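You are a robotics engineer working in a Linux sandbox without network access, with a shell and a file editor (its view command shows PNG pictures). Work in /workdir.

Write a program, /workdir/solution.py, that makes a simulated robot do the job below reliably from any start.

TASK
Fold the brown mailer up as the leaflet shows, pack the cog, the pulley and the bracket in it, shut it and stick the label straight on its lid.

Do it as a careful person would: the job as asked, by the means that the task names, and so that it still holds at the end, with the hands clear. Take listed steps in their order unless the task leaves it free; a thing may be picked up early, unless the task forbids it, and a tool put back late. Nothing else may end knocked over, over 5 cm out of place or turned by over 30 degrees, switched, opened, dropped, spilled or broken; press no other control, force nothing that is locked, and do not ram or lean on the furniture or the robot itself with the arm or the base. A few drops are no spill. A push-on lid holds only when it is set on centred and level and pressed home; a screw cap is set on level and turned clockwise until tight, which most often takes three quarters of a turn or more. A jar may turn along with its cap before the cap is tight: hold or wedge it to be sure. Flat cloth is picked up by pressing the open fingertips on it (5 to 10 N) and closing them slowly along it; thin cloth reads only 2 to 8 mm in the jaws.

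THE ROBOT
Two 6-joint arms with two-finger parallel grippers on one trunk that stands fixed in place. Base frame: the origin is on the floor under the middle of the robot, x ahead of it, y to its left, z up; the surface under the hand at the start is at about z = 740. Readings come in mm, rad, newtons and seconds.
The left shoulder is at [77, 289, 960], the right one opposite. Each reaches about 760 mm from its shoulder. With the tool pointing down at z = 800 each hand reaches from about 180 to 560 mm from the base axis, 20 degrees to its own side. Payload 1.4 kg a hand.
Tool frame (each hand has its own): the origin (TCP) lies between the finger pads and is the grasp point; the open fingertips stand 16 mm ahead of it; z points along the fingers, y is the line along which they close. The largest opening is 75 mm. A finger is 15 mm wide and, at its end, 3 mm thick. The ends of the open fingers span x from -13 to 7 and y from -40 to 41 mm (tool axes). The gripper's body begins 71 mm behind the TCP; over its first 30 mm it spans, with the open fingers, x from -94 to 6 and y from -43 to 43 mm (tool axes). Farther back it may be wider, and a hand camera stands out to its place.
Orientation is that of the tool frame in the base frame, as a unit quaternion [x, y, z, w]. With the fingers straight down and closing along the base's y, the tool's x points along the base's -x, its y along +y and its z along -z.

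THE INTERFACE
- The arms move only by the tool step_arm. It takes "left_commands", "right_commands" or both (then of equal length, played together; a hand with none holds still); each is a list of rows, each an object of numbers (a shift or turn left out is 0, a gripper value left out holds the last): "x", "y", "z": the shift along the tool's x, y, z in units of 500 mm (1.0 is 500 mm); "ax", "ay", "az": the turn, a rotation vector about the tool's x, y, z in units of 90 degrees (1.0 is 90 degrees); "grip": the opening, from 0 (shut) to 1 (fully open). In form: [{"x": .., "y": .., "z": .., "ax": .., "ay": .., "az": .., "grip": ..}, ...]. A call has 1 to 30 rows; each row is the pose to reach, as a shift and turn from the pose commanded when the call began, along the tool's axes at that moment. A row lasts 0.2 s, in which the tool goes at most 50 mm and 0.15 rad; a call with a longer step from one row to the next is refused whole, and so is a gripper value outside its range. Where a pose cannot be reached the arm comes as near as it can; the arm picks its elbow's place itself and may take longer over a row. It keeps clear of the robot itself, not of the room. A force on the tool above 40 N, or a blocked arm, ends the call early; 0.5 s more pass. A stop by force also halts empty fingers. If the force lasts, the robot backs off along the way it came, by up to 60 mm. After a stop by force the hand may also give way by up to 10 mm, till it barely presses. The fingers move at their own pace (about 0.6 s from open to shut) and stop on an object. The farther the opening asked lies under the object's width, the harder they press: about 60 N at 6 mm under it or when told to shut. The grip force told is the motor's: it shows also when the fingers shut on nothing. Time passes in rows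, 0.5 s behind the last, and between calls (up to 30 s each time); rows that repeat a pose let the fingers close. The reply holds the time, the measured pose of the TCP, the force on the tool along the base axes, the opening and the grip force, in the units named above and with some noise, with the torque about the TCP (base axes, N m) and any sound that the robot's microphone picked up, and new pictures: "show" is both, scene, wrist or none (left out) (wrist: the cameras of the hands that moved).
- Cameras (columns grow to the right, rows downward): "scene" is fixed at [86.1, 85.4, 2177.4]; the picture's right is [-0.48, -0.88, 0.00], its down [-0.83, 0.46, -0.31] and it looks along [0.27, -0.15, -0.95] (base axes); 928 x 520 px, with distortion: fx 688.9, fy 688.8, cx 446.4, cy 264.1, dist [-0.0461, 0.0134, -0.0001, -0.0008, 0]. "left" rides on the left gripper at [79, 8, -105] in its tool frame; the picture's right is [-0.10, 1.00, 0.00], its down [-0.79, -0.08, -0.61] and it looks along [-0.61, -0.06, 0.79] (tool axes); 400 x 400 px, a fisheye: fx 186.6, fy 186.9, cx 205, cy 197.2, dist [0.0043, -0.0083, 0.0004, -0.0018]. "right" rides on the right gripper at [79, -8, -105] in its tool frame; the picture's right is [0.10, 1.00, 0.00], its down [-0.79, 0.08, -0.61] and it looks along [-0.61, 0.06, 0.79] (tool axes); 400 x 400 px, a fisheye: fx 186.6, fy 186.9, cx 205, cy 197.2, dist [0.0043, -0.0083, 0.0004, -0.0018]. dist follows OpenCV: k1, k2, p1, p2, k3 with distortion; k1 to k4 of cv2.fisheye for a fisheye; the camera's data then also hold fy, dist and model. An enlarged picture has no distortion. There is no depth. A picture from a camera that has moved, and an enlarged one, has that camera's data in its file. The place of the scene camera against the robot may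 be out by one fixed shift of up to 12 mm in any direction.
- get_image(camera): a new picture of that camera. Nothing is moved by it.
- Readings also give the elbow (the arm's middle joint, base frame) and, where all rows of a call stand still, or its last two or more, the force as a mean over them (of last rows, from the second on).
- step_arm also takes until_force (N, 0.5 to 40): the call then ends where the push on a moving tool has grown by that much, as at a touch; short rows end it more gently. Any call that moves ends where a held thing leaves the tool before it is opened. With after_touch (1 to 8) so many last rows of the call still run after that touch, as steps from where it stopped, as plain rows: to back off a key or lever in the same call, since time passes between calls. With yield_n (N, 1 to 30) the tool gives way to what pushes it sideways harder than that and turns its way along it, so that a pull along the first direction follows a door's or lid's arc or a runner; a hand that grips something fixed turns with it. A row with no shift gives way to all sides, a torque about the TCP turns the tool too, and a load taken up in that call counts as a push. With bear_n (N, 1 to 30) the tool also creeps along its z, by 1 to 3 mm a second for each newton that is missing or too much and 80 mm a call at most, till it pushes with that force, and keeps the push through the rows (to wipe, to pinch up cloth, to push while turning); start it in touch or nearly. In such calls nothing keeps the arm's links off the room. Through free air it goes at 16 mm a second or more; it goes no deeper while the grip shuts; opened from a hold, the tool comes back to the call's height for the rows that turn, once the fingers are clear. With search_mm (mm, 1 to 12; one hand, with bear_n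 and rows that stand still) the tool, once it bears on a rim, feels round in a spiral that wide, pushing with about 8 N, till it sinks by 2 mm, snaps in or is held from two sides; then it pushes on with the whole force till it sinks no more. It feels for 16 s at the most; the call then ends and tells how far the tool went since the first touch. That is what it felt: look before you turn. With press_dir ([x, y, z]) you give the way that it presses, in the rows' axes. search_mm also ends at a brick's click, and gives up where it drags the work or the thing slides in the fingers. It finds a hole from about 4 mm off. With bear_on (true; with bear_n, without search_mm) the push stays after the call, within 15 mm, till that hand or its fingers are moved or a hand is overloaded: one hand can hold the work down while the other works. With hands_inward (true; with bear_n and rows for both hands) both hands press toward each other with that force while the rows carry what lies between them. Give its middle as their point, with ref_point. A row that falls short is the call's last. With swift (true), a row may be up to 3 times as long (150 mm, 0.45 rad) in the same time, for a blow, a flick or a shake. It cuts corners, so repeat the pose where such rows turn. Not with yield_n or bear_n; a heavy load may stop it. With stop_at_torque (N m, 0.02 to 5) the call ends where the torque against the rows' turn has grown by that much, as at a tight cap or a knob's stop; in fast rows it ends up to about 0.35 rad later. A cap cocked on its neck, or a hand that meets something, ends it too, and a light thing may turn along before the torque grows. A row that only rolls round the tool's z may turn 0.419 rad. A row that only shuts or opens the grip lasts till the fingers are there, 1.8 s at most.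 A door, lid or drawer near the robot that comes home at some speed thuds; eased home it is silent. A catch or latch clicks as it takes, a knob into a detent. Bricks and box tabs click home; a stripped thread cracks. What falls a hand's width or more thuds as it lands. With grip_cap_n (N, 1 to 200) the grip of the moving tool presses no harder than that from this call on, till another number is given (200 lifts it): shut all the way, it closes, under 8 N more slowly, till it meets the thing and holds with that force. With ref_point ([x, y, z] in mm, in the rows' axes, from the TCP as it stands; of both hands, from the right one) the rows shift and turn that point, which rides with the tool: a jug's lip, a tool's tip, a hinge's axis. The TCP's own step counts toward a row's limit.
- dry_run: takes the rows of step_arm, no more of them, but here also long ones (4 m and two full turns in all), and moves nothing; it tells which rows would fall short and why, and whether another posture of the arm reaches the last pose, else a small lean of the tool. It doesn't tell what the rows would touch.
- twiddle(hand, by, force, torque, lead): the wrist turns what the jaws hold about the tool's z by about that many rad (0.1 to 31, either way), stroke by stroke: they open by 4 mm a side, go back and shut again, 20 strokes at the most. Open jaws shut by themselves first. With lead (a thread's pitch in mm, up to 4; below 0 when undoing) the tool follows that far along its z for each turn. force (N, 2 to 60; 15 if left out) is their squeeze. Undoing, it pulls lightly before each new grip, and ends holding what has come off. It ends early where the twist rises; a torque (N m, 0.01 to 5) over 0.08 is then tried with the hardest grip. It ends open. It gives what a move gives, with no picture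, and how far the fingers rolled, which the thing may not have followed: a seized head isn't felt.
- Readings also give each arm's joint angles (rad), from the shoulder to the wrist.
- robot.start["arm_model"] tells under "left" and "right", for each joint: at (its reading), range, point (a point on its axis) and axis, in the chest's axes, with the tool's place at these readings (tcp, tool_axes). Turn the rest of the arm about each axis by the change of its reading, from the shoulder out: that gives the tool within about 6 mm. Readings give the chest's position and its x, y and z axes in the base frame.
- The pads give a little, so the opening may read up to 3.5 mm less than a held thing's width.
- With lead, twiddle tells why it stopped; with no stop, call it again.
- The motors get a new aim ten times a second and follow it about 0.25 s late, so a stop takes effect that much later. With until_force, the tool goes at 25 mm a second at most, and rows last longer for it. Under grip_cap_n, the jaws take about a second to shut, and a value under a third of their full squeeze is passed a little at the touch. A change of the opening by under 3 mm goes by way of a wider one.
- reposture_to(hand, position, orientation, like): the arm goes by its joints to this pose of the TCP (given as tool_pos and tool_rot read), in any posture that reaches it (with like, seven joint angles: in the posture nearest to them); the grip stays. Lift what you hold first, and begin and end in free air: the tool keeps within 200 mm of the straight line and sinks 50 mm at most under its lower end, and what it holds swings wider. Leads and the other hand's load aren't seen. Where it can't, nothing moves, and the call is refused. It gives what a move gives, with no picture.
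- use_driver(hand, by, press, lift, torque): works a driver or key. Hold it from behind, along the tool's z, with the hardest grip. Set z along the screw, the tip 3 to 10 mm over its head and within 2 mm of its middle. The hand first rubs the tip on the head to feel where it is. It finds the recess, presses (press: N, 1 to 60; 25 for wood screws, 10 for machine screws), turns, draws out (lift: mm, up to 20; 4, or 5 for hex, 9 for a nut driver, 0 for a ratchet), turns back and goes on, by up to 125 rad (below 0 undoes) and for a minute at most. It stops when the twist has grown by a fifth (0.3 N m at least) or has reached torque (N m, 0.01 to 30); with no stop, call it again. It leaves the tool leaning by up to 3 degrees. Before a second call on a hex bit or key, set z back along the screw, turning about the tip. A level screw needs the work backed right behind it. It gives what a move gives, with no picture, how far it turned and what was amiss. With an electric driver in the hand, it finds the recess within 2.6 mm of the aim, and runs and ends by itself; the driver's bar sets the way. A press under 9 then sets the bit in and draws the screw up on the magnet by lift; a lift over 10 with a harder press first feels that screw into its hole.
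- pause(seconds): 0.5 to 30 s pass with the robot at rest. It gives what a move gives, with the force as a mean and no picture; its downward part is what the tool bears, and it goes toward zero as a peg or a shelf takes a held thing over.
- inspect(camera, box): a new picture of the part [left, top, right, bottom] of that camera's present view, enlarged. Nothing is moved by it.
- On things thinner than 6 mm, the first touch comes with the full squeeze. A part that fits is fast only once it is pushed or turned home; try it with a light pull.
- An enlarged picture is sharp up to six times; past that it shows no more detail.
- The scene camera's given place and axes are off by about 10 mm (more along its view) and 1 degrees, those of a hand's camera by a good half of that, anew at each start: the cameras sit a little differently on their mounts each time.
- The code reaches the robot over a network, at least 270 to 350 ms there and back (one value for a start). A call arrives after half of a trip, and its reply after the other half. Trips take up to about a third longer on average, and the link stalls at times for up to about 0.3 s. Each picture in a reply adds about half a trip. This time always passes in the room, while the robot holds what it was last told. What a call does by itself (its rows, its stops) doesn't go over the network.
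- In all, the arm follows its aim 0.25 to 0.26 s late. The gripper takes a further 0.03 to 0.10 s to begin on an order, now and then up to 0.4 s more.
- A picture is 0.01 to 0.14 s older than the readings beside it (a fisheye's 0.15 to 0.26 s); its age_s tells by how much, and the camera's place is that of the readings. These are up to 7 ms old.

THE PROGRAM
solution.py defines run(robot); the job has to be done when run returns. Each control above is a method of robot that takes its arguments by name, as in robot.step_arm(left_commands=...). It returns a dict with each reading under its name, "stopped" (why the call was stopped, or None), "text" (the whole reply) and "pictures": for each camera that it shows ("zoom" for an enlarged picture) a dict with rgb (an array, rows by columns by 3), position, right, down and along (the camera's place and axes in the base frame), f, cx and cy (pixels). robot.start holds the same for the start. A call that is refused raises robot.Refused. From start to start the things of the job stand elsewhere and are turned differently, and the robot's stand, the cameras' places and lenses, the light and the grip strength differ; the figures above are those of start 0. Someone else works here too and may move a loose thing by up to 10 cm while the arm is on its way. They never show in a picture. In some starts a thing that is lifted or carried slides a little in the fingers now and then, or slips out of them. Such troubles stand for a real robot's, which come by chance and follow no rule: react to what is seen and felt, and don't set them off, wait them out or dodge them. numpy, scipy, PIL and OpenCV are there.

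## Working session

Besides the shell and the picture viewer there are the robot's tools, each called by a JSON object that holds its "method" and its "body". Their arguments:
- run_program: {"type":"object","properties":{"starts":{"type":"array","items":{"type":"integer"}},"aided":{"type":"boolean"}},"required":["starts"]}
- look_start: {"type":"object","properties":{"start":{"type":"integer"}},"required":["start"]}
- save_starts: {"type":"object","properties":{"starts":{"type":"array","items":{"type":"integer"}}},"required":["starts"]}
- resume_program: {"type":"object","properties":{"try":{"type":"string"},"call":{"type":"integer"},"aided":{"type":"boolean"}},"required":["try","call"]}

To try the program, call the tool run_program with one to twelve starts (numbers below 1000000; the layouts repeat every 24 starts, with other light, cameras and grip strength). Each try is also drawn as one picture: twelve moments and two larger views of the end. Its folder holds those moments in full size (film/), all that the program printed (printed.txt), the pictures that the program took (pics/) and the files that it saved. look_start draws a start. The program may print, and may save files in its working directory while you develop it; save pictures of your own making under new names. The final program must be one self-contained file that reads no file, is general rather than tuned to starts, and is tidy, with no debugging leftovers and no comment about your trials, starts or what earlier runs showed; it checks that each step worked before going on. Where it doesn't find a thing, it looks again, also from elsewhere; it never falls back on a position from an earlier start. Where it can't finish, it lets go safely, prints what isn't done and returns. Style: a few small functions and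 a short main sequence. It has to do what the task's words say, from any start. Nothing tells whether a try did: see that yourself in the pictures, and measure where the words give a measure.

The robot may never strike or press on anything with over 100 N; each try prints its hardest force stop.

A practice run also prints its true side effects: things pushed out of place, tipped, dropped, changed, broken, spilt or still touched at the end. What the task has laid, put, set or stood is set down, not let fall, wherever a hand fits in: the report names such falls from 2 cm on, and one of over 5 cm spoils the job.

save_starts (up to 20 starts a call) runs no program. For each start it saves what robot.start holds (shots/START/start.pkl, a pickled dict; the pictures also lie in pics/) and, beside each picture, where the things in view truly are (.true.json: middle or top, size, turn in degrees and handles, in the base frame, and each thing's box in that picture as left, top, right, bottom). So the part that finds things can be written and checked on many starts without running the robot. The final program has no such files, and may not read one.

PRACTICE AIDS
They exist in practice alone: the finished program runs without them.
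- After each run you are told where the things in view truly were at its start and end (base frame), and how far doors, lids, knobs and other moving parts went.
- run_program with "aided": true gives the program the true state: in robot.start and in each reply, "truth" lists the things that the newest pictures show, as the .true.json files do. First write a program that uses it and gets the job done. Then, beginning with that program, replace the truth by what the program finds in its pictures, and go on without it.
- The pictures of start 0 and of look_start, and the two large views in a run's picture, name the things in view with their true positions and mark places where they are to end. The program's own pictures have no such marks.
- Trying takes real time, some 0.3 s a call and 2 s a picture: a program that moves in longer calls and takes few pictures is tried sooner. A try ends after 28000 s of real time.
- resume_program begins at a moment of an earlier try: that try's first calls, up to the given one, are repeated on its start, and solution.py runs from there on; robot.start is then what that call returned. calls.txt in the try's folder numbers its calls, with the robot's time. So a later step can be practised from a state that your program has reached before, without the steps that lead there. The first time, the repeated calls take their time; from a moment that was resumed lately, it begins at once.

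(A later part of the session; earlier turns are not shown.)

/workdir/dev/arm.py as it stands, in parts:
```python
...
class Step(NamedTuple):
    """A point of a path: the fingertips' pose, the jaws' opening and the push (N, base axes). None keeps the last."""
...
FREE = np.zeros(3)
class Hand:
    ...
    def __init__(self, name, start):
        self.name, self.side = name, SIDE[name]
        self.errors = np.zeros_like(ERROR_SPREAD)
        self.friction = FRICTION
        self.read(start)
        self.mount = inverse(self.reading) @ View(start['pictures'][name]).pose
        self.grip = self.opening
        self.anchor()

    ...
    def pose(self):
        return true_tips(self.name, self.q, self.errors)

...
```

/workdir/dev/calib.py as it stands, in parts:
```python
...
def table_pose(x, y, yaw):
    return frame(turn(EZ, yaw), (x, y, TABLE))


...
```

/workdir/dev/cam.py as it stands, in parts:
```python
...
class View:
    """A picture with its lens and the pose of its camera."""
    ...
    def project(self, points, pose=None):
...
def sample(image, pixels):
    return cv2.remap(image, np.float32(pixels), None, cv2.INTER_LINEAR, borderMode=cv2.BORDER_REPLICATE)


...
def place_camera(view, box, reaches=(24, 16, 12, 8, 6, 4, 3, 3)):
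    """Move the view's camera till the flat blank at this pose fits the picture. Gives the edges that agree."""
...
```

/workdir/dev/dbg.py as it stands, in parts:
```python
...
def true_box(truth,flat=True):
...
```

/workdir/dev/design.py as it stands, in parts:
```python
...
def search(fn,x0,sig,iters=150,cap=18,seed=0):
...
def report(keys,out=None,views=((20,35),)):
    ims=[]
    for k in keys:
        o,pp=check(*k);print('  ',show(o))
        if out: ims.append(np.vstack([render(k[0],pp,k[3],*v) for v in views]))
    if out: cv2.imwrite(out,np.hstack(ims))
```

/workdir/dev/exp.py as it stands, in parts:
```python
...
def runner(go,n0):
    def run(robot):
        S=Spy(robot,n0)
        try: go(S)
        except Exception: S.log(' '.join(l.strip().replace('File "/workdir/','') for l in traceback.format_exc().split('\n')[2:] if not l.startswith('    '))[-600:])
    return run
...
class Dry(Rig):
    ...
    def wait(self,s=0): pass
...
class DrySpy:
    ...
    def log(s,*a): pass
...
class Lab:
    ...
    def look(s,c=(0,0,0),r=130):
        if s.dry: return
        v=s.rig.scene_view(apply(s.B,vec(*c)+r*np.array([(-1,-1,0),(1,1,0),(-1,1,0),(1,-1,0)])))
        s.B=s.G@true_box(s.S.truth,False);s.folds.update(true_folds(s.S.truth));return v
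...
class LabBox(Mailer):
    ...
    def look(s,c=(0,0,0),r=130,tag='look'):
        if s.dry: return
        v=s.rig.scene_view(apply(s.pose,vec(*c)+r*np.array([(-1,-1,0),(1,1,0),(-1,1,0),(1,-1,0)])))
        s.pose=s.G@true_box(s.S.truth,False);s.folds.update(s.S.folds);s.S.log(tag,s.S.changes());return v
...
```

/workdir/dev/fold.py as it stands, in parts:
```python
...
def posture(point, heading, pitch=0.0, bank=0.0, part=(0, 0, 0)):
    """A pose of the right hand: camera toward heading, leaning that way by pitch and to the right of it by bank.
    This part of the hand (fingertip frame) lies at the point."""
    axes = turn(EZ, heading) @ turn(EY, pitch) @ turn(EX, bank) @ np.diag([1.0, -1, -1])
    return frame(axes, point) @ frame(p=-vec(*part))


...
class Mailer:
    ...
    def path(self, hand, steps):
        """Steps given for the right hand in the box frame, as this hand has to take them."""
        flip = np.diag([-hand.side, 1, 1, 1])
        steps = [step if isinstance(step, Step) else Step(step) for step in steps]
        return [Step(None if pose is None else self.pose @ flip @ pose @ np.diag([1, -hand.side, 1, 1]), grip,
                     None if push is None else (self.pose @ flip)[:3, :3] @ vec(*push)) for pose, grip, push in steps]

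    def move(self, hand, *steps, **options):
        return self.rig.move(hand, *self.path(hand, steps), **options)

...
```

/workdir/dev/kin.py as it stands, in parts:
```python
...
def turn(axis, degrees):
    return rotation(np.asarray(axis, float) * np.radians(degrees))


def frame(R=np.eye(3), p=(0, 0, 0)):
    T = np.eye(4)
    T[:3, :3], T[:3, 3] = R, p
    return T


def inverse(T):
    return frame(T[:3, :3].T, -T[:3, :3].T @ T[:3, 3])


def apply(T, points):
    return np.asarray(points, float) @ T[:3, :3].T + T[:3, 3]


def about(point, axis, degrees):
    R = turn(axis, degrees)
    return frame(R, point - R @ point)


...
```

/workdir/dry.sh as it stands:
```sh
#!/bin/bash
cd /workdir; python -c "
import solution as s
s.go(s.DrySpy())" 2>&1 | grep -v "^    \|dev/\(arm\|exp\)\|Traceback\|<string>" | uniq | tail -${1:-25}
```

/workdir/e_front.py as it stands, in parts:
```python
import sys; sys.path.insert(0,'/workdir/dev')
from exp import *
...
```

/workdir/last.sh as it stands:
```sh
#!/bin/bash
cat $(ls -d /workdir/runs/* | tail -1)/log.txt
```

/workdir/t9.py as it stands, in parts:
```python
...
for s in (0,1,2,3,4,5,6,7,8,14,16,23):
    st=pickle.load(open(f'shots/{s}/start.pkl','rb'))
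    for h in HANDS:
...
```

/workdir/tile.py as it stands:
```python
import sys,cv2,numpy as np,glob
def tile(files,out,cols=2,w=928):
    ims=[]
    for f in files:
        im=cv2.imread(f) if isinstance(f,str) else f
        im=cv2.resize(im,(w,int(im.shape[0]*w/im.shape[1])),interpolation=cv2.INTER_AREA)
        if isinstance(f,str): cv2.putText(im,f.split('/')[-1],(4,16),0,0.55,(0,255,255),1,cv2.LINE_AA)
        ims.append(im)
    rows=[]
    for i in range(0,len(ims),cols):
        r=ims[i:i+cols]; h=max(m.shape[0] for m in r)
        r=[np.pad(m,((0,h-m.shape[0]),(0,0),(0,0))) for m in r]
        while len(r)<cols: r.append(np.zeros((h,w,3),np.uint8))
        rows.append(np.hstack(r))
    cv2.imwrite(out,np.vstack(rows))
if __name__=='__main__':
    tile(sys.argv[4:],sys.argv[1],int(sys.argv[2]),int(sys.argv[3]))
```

{"method": "resume_program", "body": {"try": "026_start14", "call": 419, "aided": true}}

```text
start 14: the program ran to its end; ended at 468 s after 15 calls; force stops 0; side effects: post box is still touched; picture: runs/027_start14/film.png
truly, at the start (base frame, mm): brown mailer middle [342.0, 29.0, 741.0], turned -108.0 degrees; cog middle [511.0, 156.0, 748.0], turned -55.0 degrees; brown mailer inside top [346.0, 28.0, 743.0], turned -108.0 degrees; pulley middle [432.0, 298.0, 748.0], turned 138.0 degrees; bracket middle [541.0, 264.0, 748.0], turned -125.0 degrees; label middle [510.0, -414.0, 815.0], turned -96.0 degrees; brown mailer right outer wall middle [302.0, -92.0, 741.0], turned to -0.0 degrees (shut 90.0, open 0.0); brown mailer right wall top middle [290.0, -127.0, 741.0], turned to -0.0 degrees (shut 90.0, open 0.0); brown mailer right inner wall middle [279.0, -162.0, 741.0], turned to -0.0 degrees (shut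 90.0, open 0.0); brown mailer right back ear middle [387.0, -104.0, 741.0], turned to 0.0 degrees (shut 90.0, open 0.0); brown mailer right front ear middle [227.0, -51.0, 741.0], turned to -0.0 degrees (shut 90.0, open 0.0); brown mailer back wall middle [424.0, 2.0, 741.0], turned to -0.0 degrees (shut 90.0, open 0.0); brown mailer right lid wing middle [469.0, -126.0, 741.0], turned to 0.0 degrees (shut 90.0, open 0.0); brown mailer front wall middle [262.0, 56.0, 741.0], turned to 0.0 degrees (shut 90.0, open 0.0); brown mailer lid middle [503.0, -24.0, 741.0], turned to -0.0 degrees (shut 90.0, open 0.0); brown mailer left back ear middle [458.0, 110.0, 741.0], turned to 0.0 degrees (shut 90.0, open 0.0)
truly, at the end (base frame, mm): brown mailer middle [369.0, -2.0, 741.0], turned -93.0 degrees; cog middle [511.0, 156.0, 748.0], turned -55.0 degrees; brown mailer inside top [373.0, -2.0, 743.0], turned -93.0 degrees; pulley middle [432.0, 298.0, 748.0], turned 138.0 degrees; bracket middle [541.0, 264.0, 748.0], turned -125.0 degrees; label middle [510.0, -414.0, 815.0], turned -96.0 degrees; brown mailer back wall middle [455.0, -6.0, 741.0], turned to 0.0 degrees (shut 90.0, open 0.0); brown mailer front wall middle [284.0, 3.0, 741.0], turned to 0.0 degrees (shut 90.0, open 0.0); brown mailer left outer wall middle [376.0, 126.0, 741.0], turned to 0.0 degrees (shut 90.0, open 0.0); brown mailer left back ear middle [459.0, 106.0, 742.0], turned to 1.0 degrees (shut 90.0, open 0.0); brown mailer right front ear middle [279.0, -110.0, 742.0], turned to 0.0 degrees (shut 90.0, open 0.0); brown mailer left wall top middle [378.0, 163.0, 742.0], turned to 0.4 degrees (shut 90.0, open 0.0); brown mailer left front ear middle [291.0, 115.0, 742.0], turned to 0.3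 degrees (shut 90.0, open 0.0); brown mailer right outer wall middle [362.0, -129.0, 742.0], turned to 0.1 degrees (shut 90.0, open 0.0); brown mailer lid middle [538.0, -11.0, 742.0], turned to -0.0 degrees (shut 90.0, open 0.0); brown mailer left lid wing middle [543.0, 96.0, 742.0], turned to 0.8 degrees (shut 90.0, open 0.0)
truly, parts that move: brown mailer right outer wall turns from 90 (shut) to 0 (open) degrees: -0 at the start, -0 to 0.1 on the way, 0.1 at the end; brown mailer right wall top turns from 90 (shut) to 0 (open) degrees: -0 at the start, -0.7 to 0.3 on the way, 0.2 at the end; brown mailer right inner wall turns from 90 (shut) to 0 (open) degrees: -0 at the start, -0 to 0.7 on the way, 0.7 at the end; brown mailer right back ear turns from 90 (shut) to 0 (open) degrees: 0 at the start, 0 to 0.1 on the way, 0.1 at the end; brown mailer right front ear turns from 90 (shut) to 0 (open) degrees: -0 at the start, -0 to -0 on the way, 0 at the end; brown mailer back wall turns from 90 (shut) to 0 (open) degrees: -0 at the start, -0 to -0 on the way, 0 at the end; brown mailer right lid wing turns from 90 (shut) to 0 (open) degrees: 0 at the start, 0 to 0 on the way, 0 at the end; brown mailer front wall turns from 90 (shut) to 0 (open) degrees: 0 at the start, 0 to 8.5 on the way, 0 at the end
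```

```bash
cd /workdir; ./last.sh
```

```text
#423 look X=369 yaw=-93
#425 push 45 -119 -1 | 45 -116 -0 | F -0.5 -7.8 2.8 | 
#425 L 28 18 6 | 32 14 2 | F 0.2 2.3 19.4 | 
#426 a4 45 -119 3 | 44 -115 4 | F 1.8 -7.4 -1.1 | front=3
#427 a10 45 -119 11 | 44 -114 10 | F 2.5 -7.6 -1.7 | front=8
#428 a17 45 -117 19 | 14 -62 44 | F -2.5 1.8 0.1 | Y=-2 front=0
#429 a25 45 -114 28 | 19 -59 47 | F -0.5 0.1 -1.3 | 
#430 a40 45 -105 43 | 23 -52 58 | F 2.5 -2.4 0.3 | 
#431 a55 45 -93 55 | 30 -46 60 | F 1.3 -1.6 1.5 | 
#432 a70 45 -77 64 | 35 -41 61 | F 0.8 -2.4 -0.2 | 
#434 look 
#434 stored
```

```bash
cd /workdir; cat > solution.py <<'E'
import sys; sys.path.insert(0,'/workdir/dev')
from exp import *
def go(S):
    m=LabBox(S,'/workdir/runs/027_start14/state434.pkl');rig=m.rig;L,R=rig.hands;rep=m.rep
    for pit,bank,F,top in ((18,10,8,8),(0,8,8,8),(0,8,5,8),(0,8,12,8),(0,4,8,8),(0,16,8,8),(0,8,8,14),(18,8,8,14),(0,8,12,14)):
        o=(6*(pit>0),37.5,0)
        def edge(a,out=0,up=0): return about(vec(0,-51.5,1.4),-EX,a)@frame(turn(EX,.85*a),(70,-119.3-out,up-1.3))@posture((0,0,0),0,pit,bank,o)
        m.move(R,Step(edge(0,8,25),75));m.look((0,-60,0),80,'')
        m.move(R,edge(0,6),Step(push=(0,0,-2)),edge(0),speed=40)
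        f=vec(-.2,1,0)*F
        m.move(R,Step(push=f-2*EZ),speed=40)
        def st():
            if m.dry: return
            a=S.folds['front'];p=apply(inverse(m.pose@about(vec(0,-51.5,1.4),-EX,a))@R.pose,o);Fl=R.force@m.pose[:3,:3]@turn(-EX,a)
            return f'[{a:.1f} in {p[1]+119.3:.1f} up {p[2]:.1f} F {Fl[1]:.0f} {Fl[2]:.1f}]'
        out=[st()];m.move(R,Step(edge(top),push=turn(-EX,-.6*top)@f),speed=100);out.append(st())
        for t in (1,3): rig.wait(t);out.append(st())
        S.log(pit,bank,F,top,*out)
        m.move(R,Step(edge(top),push=FREE),edge(top,12))
run=runner(go,434)
E
./dry.sh
```

```text
go:11 ['arms 9 body f+2 cmd']
go:11 ['arms 4 body f-2 cmd']
go:11 ['arms 9 body f+2 cmd']
```

{"method": "resume_program", "body": {"try": "027_start14", "call": 434, "aided": true}}

```text
start 14: the program ran to its end; ended at 591 s after 72 calls; force stops 0; side effects: post box is still touched; picture: runs/028_start14/film.png
truly, at the start (base frame, mm): brown mailer middle [342.0, 29.0, 741.0], turned -108.0 degrees; cog middle [511.0, 156.0, 748.0], turned -55.0 degrees; brown mailer inside top [346.0, 28.0, 743.0], turned -108.0 degrees; pulley middle [432.0, 298.0, 748.0], turned 138.0 degrees; bracket middle [541.0, 264.0, 748.0], turned -125.0 degrees; label middle [510.0, -414.0, 815.0], turned -96.0 degrees; brown mailer right outer wall middle [302.0, -92.0, 741.0], turned to -0.0 degrees (shut 90.0, open 0.0); brown mailer right wall top middle [290.0, -127.0, 741.0], turned to -0.0 degrees (shut 90.0, open 0.0); brown mailer right inner wall middle [279.0, -162.0, 741.0], turned to -0.0 degrees (shut 90.0, open 0.0); brown mailer right back ear middle [387.0, -104.0, 741.0], turned to 0.0 degrees (shut 90.0, open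 0.0); brown mailer right front ear middle [227.0, -51.0, 741.0], turned to -0.0 degrees (shut 90.0, open 0.0); brown mailer back wall middle [424.0, 2.0, 741.0], turned to -0.0 degrees (shut 90.0, open 0.0); brown mailer right lid wing middle [469.0, -126.0, 741.0], turned to 0.0 degrees (shut 90.0, open 0.0); brown mailer front wall middle [262.0, 56.0, 741.0], turned to 0.0 degrees (shut 90.0, open 0.0); brown mailer lid middle [503.0, -24.0, 741.0], turned to -0.0 degrees (shut 90.0, open 0.0); brown mailer left back ear middle [458.0, 110.0, 741.0], turned to 0.0 degrees (shut 90.0, open 0.0)
truly, at the end (base frame, mm): brown mailer middle [389.0, -2.0, 741.0], turned -82.0 degrees; cog middle [505.0, 163.0, 748.0], turned -53.0 degrees; brown mailer inside top [393.0, -2.0, 743.0], turned -82.0 degrees; pulley middle [432.0, 298.0, 748.0], turned 138.0 degrees; bracket middle [541.0, 264.0, 748.0], turned -125.0 degrees; label middle [510.0, -414.0, 815.0], turned -96.0 degrees; brown mailer right front ear middle [321.0, -125.0, 742.0], turned to 0.2 degrees (shut 90.0, open 0.0); brown mailer front wall middle [304.0, -14.0, 742.0], turned to 1.2 degrees (shut 90.0, open 0.0); brown mailer back wall middle [474.0, 9.0, 742.0], turned to 0.0 degrees (shut 90.0, open 0.0); brown mailer left outer wall middle [371.0, 124.0, 742.0], turned to 0.4 degrees (shut 90.0, open 0.0); brown mailer left back ear middle [457.0, 121.0, 742.0], turned to 0.9 degrees (shut 90.0, open 0.0); brown mailer left wall top middle [366.0, 161.0, 742.0], turned to 0.2 degrees (shut 90.0, open 0.0); brown mailer left front ear middle [290.0, 98.0, 742.0], turned to 0.5 degrees (shut 90.0, open 0.0); brown mailer right outer wall middle [406.0, -129.0, 742.0], turned to 0.2 degrees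 (shut 90.0, open 0.0); brown mailer right wall top middle [411.0, -166.0, 742.0], turned to 0.1 degrees (shut 90.0, open 0.0); brown mailer lid middle [557.0, 21.0, 742.0], turned to -0.0 degrees (shut 90.0, open 0.0)
truly, parts that move: brown mailer right outer wall turns from 90 (shut) to 0 (open) degrees: -0 at the start, -0 to 0.2 on the way, 0.2 at the end; brown mailer right wall top turns from 90 (shut) to 0 (open) degrees: -0 at the start, -0.7 to 0.3 on the way, 0.1 at the end; brown mailer right inner wall turns from 90 (shut) to 0 (open) degrees: -0 at the start, -0 to 0.7 on the way, 0.7 at the end; brown mailer right back ear turns from 90 (shut) to 0 (open) degrees: 0 at the start, 0 to 0.1 on the way, 0.1 at the end; brown mailer right front ear turns from 90 (shut) to 0 (open) degrees: -0 at the start, -0 to 0.2 on the way, 0.2 at the end; brown mailer back wall turns from 90 (shut) to 0 (open) degrees: -0 at the start, -0 to 0.1 on the way, 0 at the end; brown mailer right lid wing turns from 90 (shut) to 0 (open) degrees: 0 at the start, 0 to 0 on the way, 0 at the end; brown mailer front wall turns from 90 (shut) to 0 (open) degrees: 0 at the start, 0 to 8.5 on the way, 1.2 at the end
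```

```bash
cd /workdir; ./last.sh | grep -v '^#[0-9]* *\(front=.*\)\?$'
```

```text
#436  X=369 Y=-2 yaw=-93
#441 18 10 8 8 [0.0 in -3.6 up -4.8 F -8 -2.5] [0.2 in 46.4 up 26.6 F 0 0.0] [0.2 in 55.1 up 29.6 F 0 -0.3] [0.2 in 55.4 up 29.6 F 0 -0.3]
#449 0 8 8 8 [0.2 in -3.3 up -4.2 F -9 -1.2] [0.2 in -3.3 up -2.4 F -8 -7.5] [0.2 in -3.3 up -2.5 F -9 -7.5] [0.2 in -3.3 up -2.4 F -9 -7.4]
#457 0 8 5 8 [0.1 in 2.3 up -1.5 F -5 2.7] [5.2 in 2.8 up -0.8 F -5 -2.9] [5.2 in 2.9 up -0.9 F -4 -2.5] [5.3 in 3.0 up -0.9 F -4 -2.2]
#465 0 8 12 8 [0.6 in -2.6 up -5.6 F -12 -0.4] [0.6 in -2.4 up -2.4 F -10 -9.1] [0.6 in -2.4 up -2.8 F -13 -9.8] [0.6 in -2.4 up -2.8 F -13 -9.5]
#473 0 4 8 8 [0.7 in 3.7 up -2.5 F -8 1.1] [7.2 in 7.6 up -0.2 F -4 -3.7] [7.3 in 7.7 up -0.5 F -6 -2.8] [7.4 in 7.8 up -0.4 F -6 -3.0]
#476  X=373 yaw=-91
#481 0 16 8 8 [-0.0 in 3.4 up -0.2 F -7 1.9] [0.0 in 39.3 up 21.4 F -1 -0.9] [0.0 in 40.4 up 21.1 F -1 -0.7] [0.0 in 40.5 up 21.1 F -1 -0.7]
#484  X=375
#489 0 8 8 14 [-0.0 in 3.3 up -1.4 F -9 3.2] [1.1 in 24.7 up 13.7 F -4 -4.2] [1.1 in 24.9 up 13.5 F -4 -4.8] [1.1 in 25.0 up 13.5 F -3 -5.1]
#492  X=377 yaw=-89
#497 18 8 8 14 [1.2 in 4.1 up -1.5 F -8 -1.8] [-0.0 in 53.3 up 31.5 F 2 -1.8] [0.0 in 65.1 up 39.7 F -0 -0.1] [0.0 in 65.3 up 39.8 F -0 -0.0]
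#500  X=379 yaw=-87
#505 0 8 12 14 [0.1 in 12.7 up -0.6 F -10 -0.3] [1.2 in 34.1 up 11.2 F -5 -9.0] [1.2 in 34.1 up 11.2 F -5 -9.4] [1.2 in 34.2 up 11.2 F -5 -9.2]
```

```bash
cd /workdir; cat > t16.py <<'E'
import sys; sys.path.insert(0,'dev')
from exp import *
from tile import tile
ims=[]
for s in range(24):
    st=pickle.load(open(f'shots/{s}/start.pkl','rb'));v=View(st['pictures']['scene'])
    t=json.load(open(f'shots/{s}/pics/000_scene.true.json'));t=t if isinstance(t,list) else t['things'];B=true_box(t)
    try: place_camera(v,B)
    except Exception as e: print(s,e)
    k=3.6;X,Y=np.mgrid[900:0:-k,600:-600:-k]
    im=sample(v.rgb,v.project(np.dstack([X,Y,np.full(X.shape,740.)])))[...,::-1].astype(np.uint8).copy()
    for x in (162,200,250,300):
        for u in (0,160,323): cv2.line(im,(u,int((900-x)/k)),(u+10,int((900-x)/k)),(0,255,255),1)
    cv2.putText(im,str(s),(3,14),0,.5,(0,255,255),1);ims.append(im)
tile(ims,'v/tables.png',5,334)
E
python t16.py
```

```text
(no output)
```

View /workdir/v/tables.png

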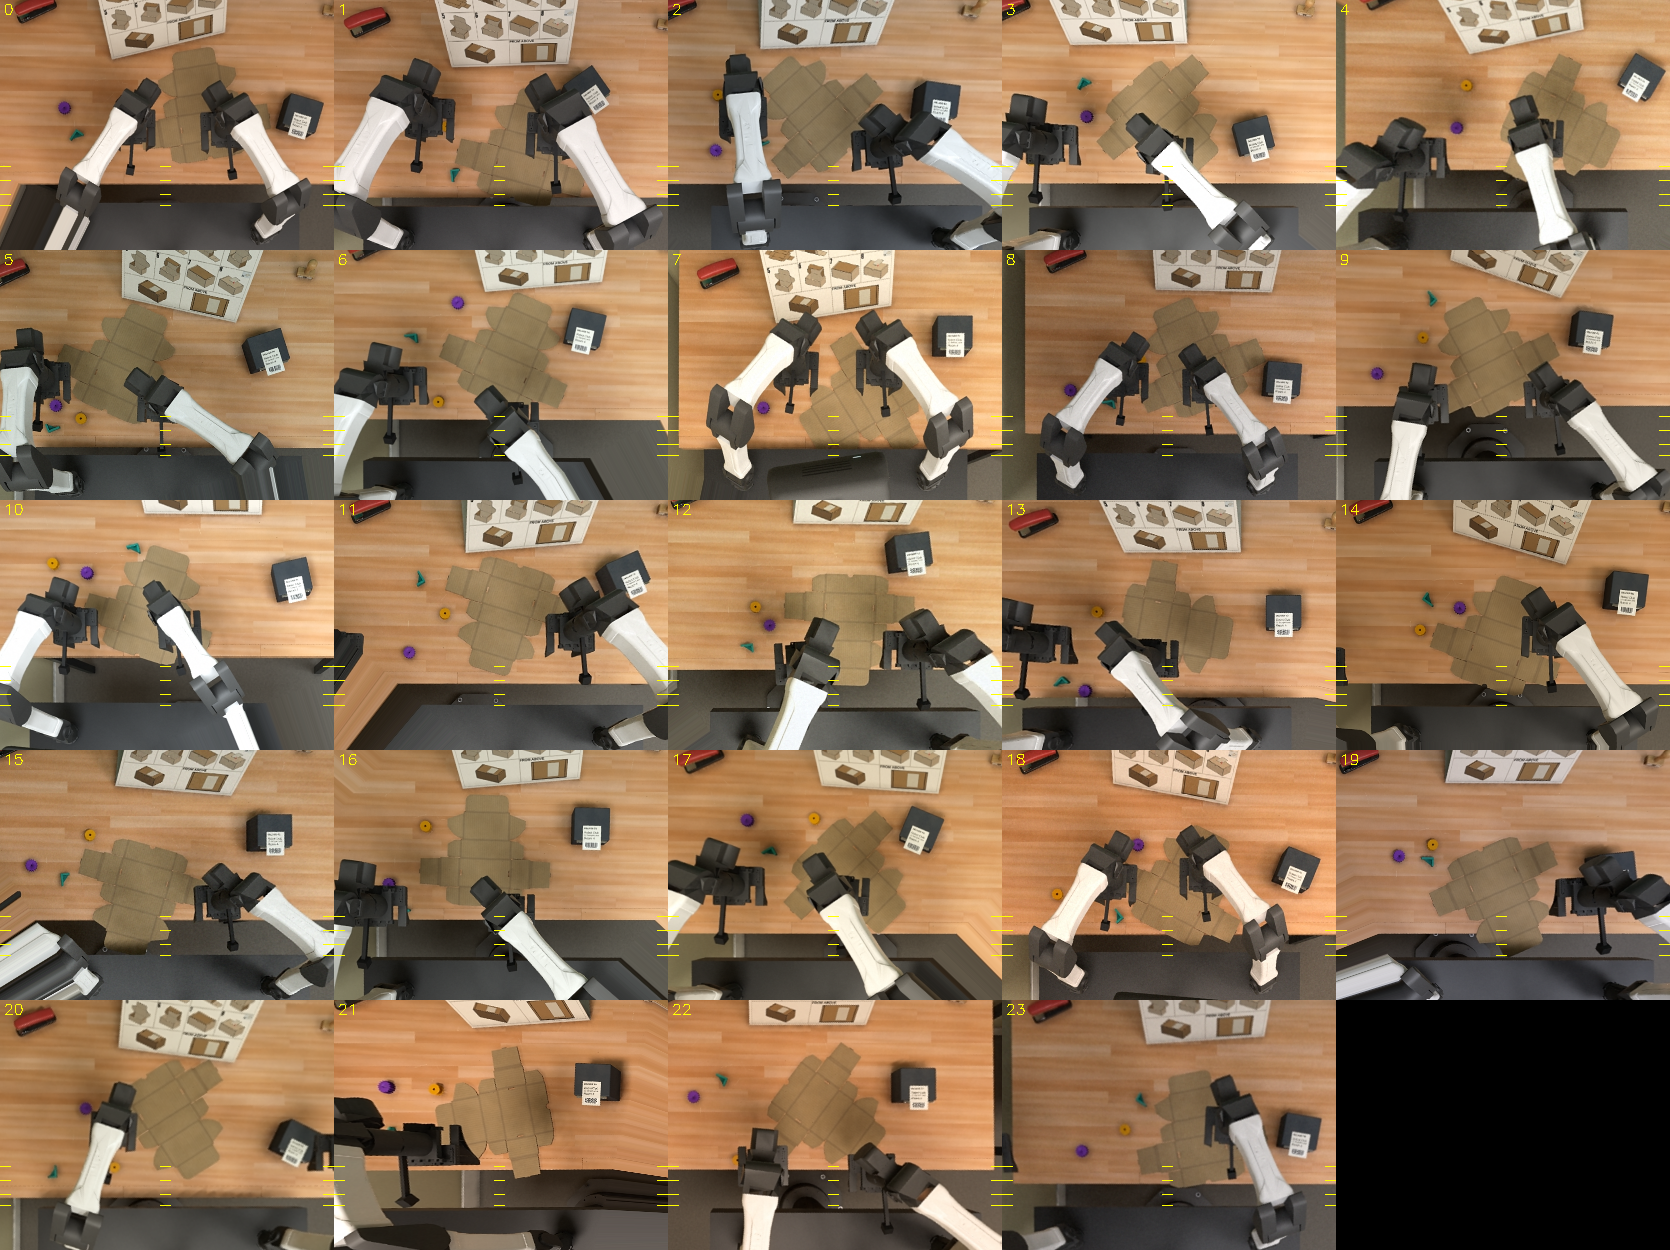

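```bash
cd /workdir; cat > t14.py <<'E'
import sys; sys.path.insert(0,'dev')
from design import *
def back(x):
    la,lp,lb,hx,hy,h0,h1,b1=x
    for X in (350,410):
      B=table_pose(X,0,-90);H=Step(posture((hx,hy,3),la,lp,lb,(6,0,0)),0,(0,0,-21))
      for a in (0,55):
        yield B,H,Step(posture(arc((89.9,82,0),47,a,EX),-90,8,-7,(6,-25,0)),50,turn(-EY,max(0,a-15))@vec(-9,0,0)),{'right back ear':a},('right back ear',)
      for a in (0,45,95):
        t=a/95
        yield B,H,Step(posture(arc((96,51.5,3),52,a,EY),h0+(h1-h0)*t,0,-65+(b1+65)*t,(0,-20,0)),40,(0,0,0)),{'right back ear':35,'back':a},('right back ear!','back')
x=search(back,(-10,35,20,15,15,-90,-80,-60),(20,10,10,5,3,5,5,10),iters=80)
report([*back(x)][:5],'v/d.png',((40,30),))
E
time python t14.py | head -11
```

```text
x [-17.  37.  33.  19.  11. -86. -83. -51.] cost 245.1
   l:cam~robot 23, l:cam~table 25, r:f-2~table 47, //cmd 57
   l:cam~robot 23, l:cam~table 25, r:f-1~right back ear 25, //cmd 57
   r:f-2~table 6, l:cam~robot 23, l:cam~table 25, r:J5 40
   r:f+2~right wing -0, r:f-0~lid 16, l:cam~robot 23, l:cam~table 25
   r:f+1~right wing -1, r:f+0~lid -1, l:body~lid 23, l:cam~robot 23
   l:cam~table 25, r:f-2~table 47, l:l4~robot 54, //cmd 57
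   l:cam~table 25, r:f-1~right back ear 25, r:J7 53, l:l4~robot 54
   r:f-2~table 6, l:cam~table 25, r:J7 30, r:body~right back ear 42
   r:f+2~right wing -0, r:f-0~lid 16, l:cam~table 25, r:f+2~tuck 27
   r:f+1~right wing -1, r:f+0~lid -1, l:body~lid 23, l:cam~table 25
real	0m26.361s
user	0m25.902s
sys	0m0.395s
```

View /workdir/v/d.png

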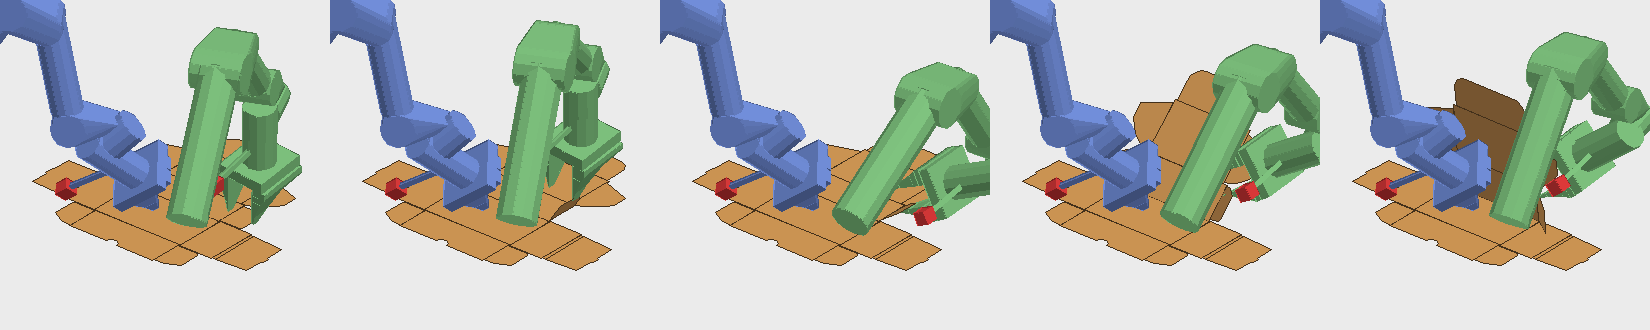

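```bash
cd /workdir; ls; ls dev; wc -l dev/*.py; cat dry.sh last.sh; cat solution.py
```

```text
dev
dry.sh
e_front.py
last.sh
pics
runs
shots
solution.py
start0
t1.py
t10.py
t11.py
t12.py
t13.py
t14.py
t15.py
t16.py
t2.py
t3.py
t4.py
t5.py
t6.py
t7.py
t8.py
t9.py
tile.py
v
__pycache__
arm.py
box.py
cal14.pkl
cal23.pkl
calib.py
cam.py
dbg.py
design.py
exp.py
fold.py
kin.py
shape.py
  182 dev/arm.py
   82 dev/box.py
   77 dev/calib.py
  128 dev/cam.py
   59 dev/dbg.py
   65 dev/design.py
   80 dev/exp.py
   52 dev/fold.py
  113 dev/kin.py
   36 dev/shape.py
  874 total
#!/bin/bash
cd /workdir; python -c "
import solution as s
s.go(s.DrySpy())" 2>&1 | grep -v "^    \|dev/\(arm\|exp\)\|Traceback\|<string>" | uniq | tail -${1:-25}
#!/bin/bash
cat $(ls -d /workdir/runs/* | tail -1)/log.txt
import sys; sys.path.insert(0,'/workdir/dev')
from exp import *
def go(S):
    m=LabBox(S,'/workdir/runs/027_start14/state434.pkl');rig=m.rig;L,R=rig.hands;rep=m.rep
    for pit,bank,F,top in ((18,10,8,8),(0,8,8,8),(0,8,5,8),(0,8,12,8),(0,4,8,8),(0,16,8,8),(0,8,8,14),(18,8,8,14),(0,8,12,14)):
        o=(6*(pit>0),37.5,0)
        def edge(a,out=0,up=0): return about(vec(0,-51.5,1.4),-EX,a)@frame(turn(EX,.85*a),(70,-119.3-out,up-1.3))@posture((0,0,0),0,pit,bank,o)
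        m.move(R,Step(edge(0,8,25),75));m.look((0,-60,0),80,'')
        m.move(R,edge(0,6),Step(push=(0,0,-2)),edge(0),speed=40)
        f=vec(-.2,1,0)*F
        m.move(R,Step(push=f-2*EZ),speed=40)
        def st():
            if m.dry: return
            a=S.folds['front'];p=apply(inverse(m.pose@about(vec(0,-51.5,1.4),-EX,a))@R.pose,o);Fl=R.force@m.pose[:3,:3]@turn(-EX,a)
            return f'[{a:.1f} in {p[1]+119.3:.1f} up {p[2]:.1f} F {Fl[1]:.0f} {Fl[2]:.1f}]'
        out=[st()];m.move(R,Step(edge(top),push=turn(-EX,-.6*top)@f),speed=100);out.append(st())
        for t in (1,3): rig.wait(t);out.append(st())
        S.log(pit,bank,F,top,*out)
        m.move(R,Step(edge(top),push=FREE),edge(top,12))
run=runner(go,434)
```

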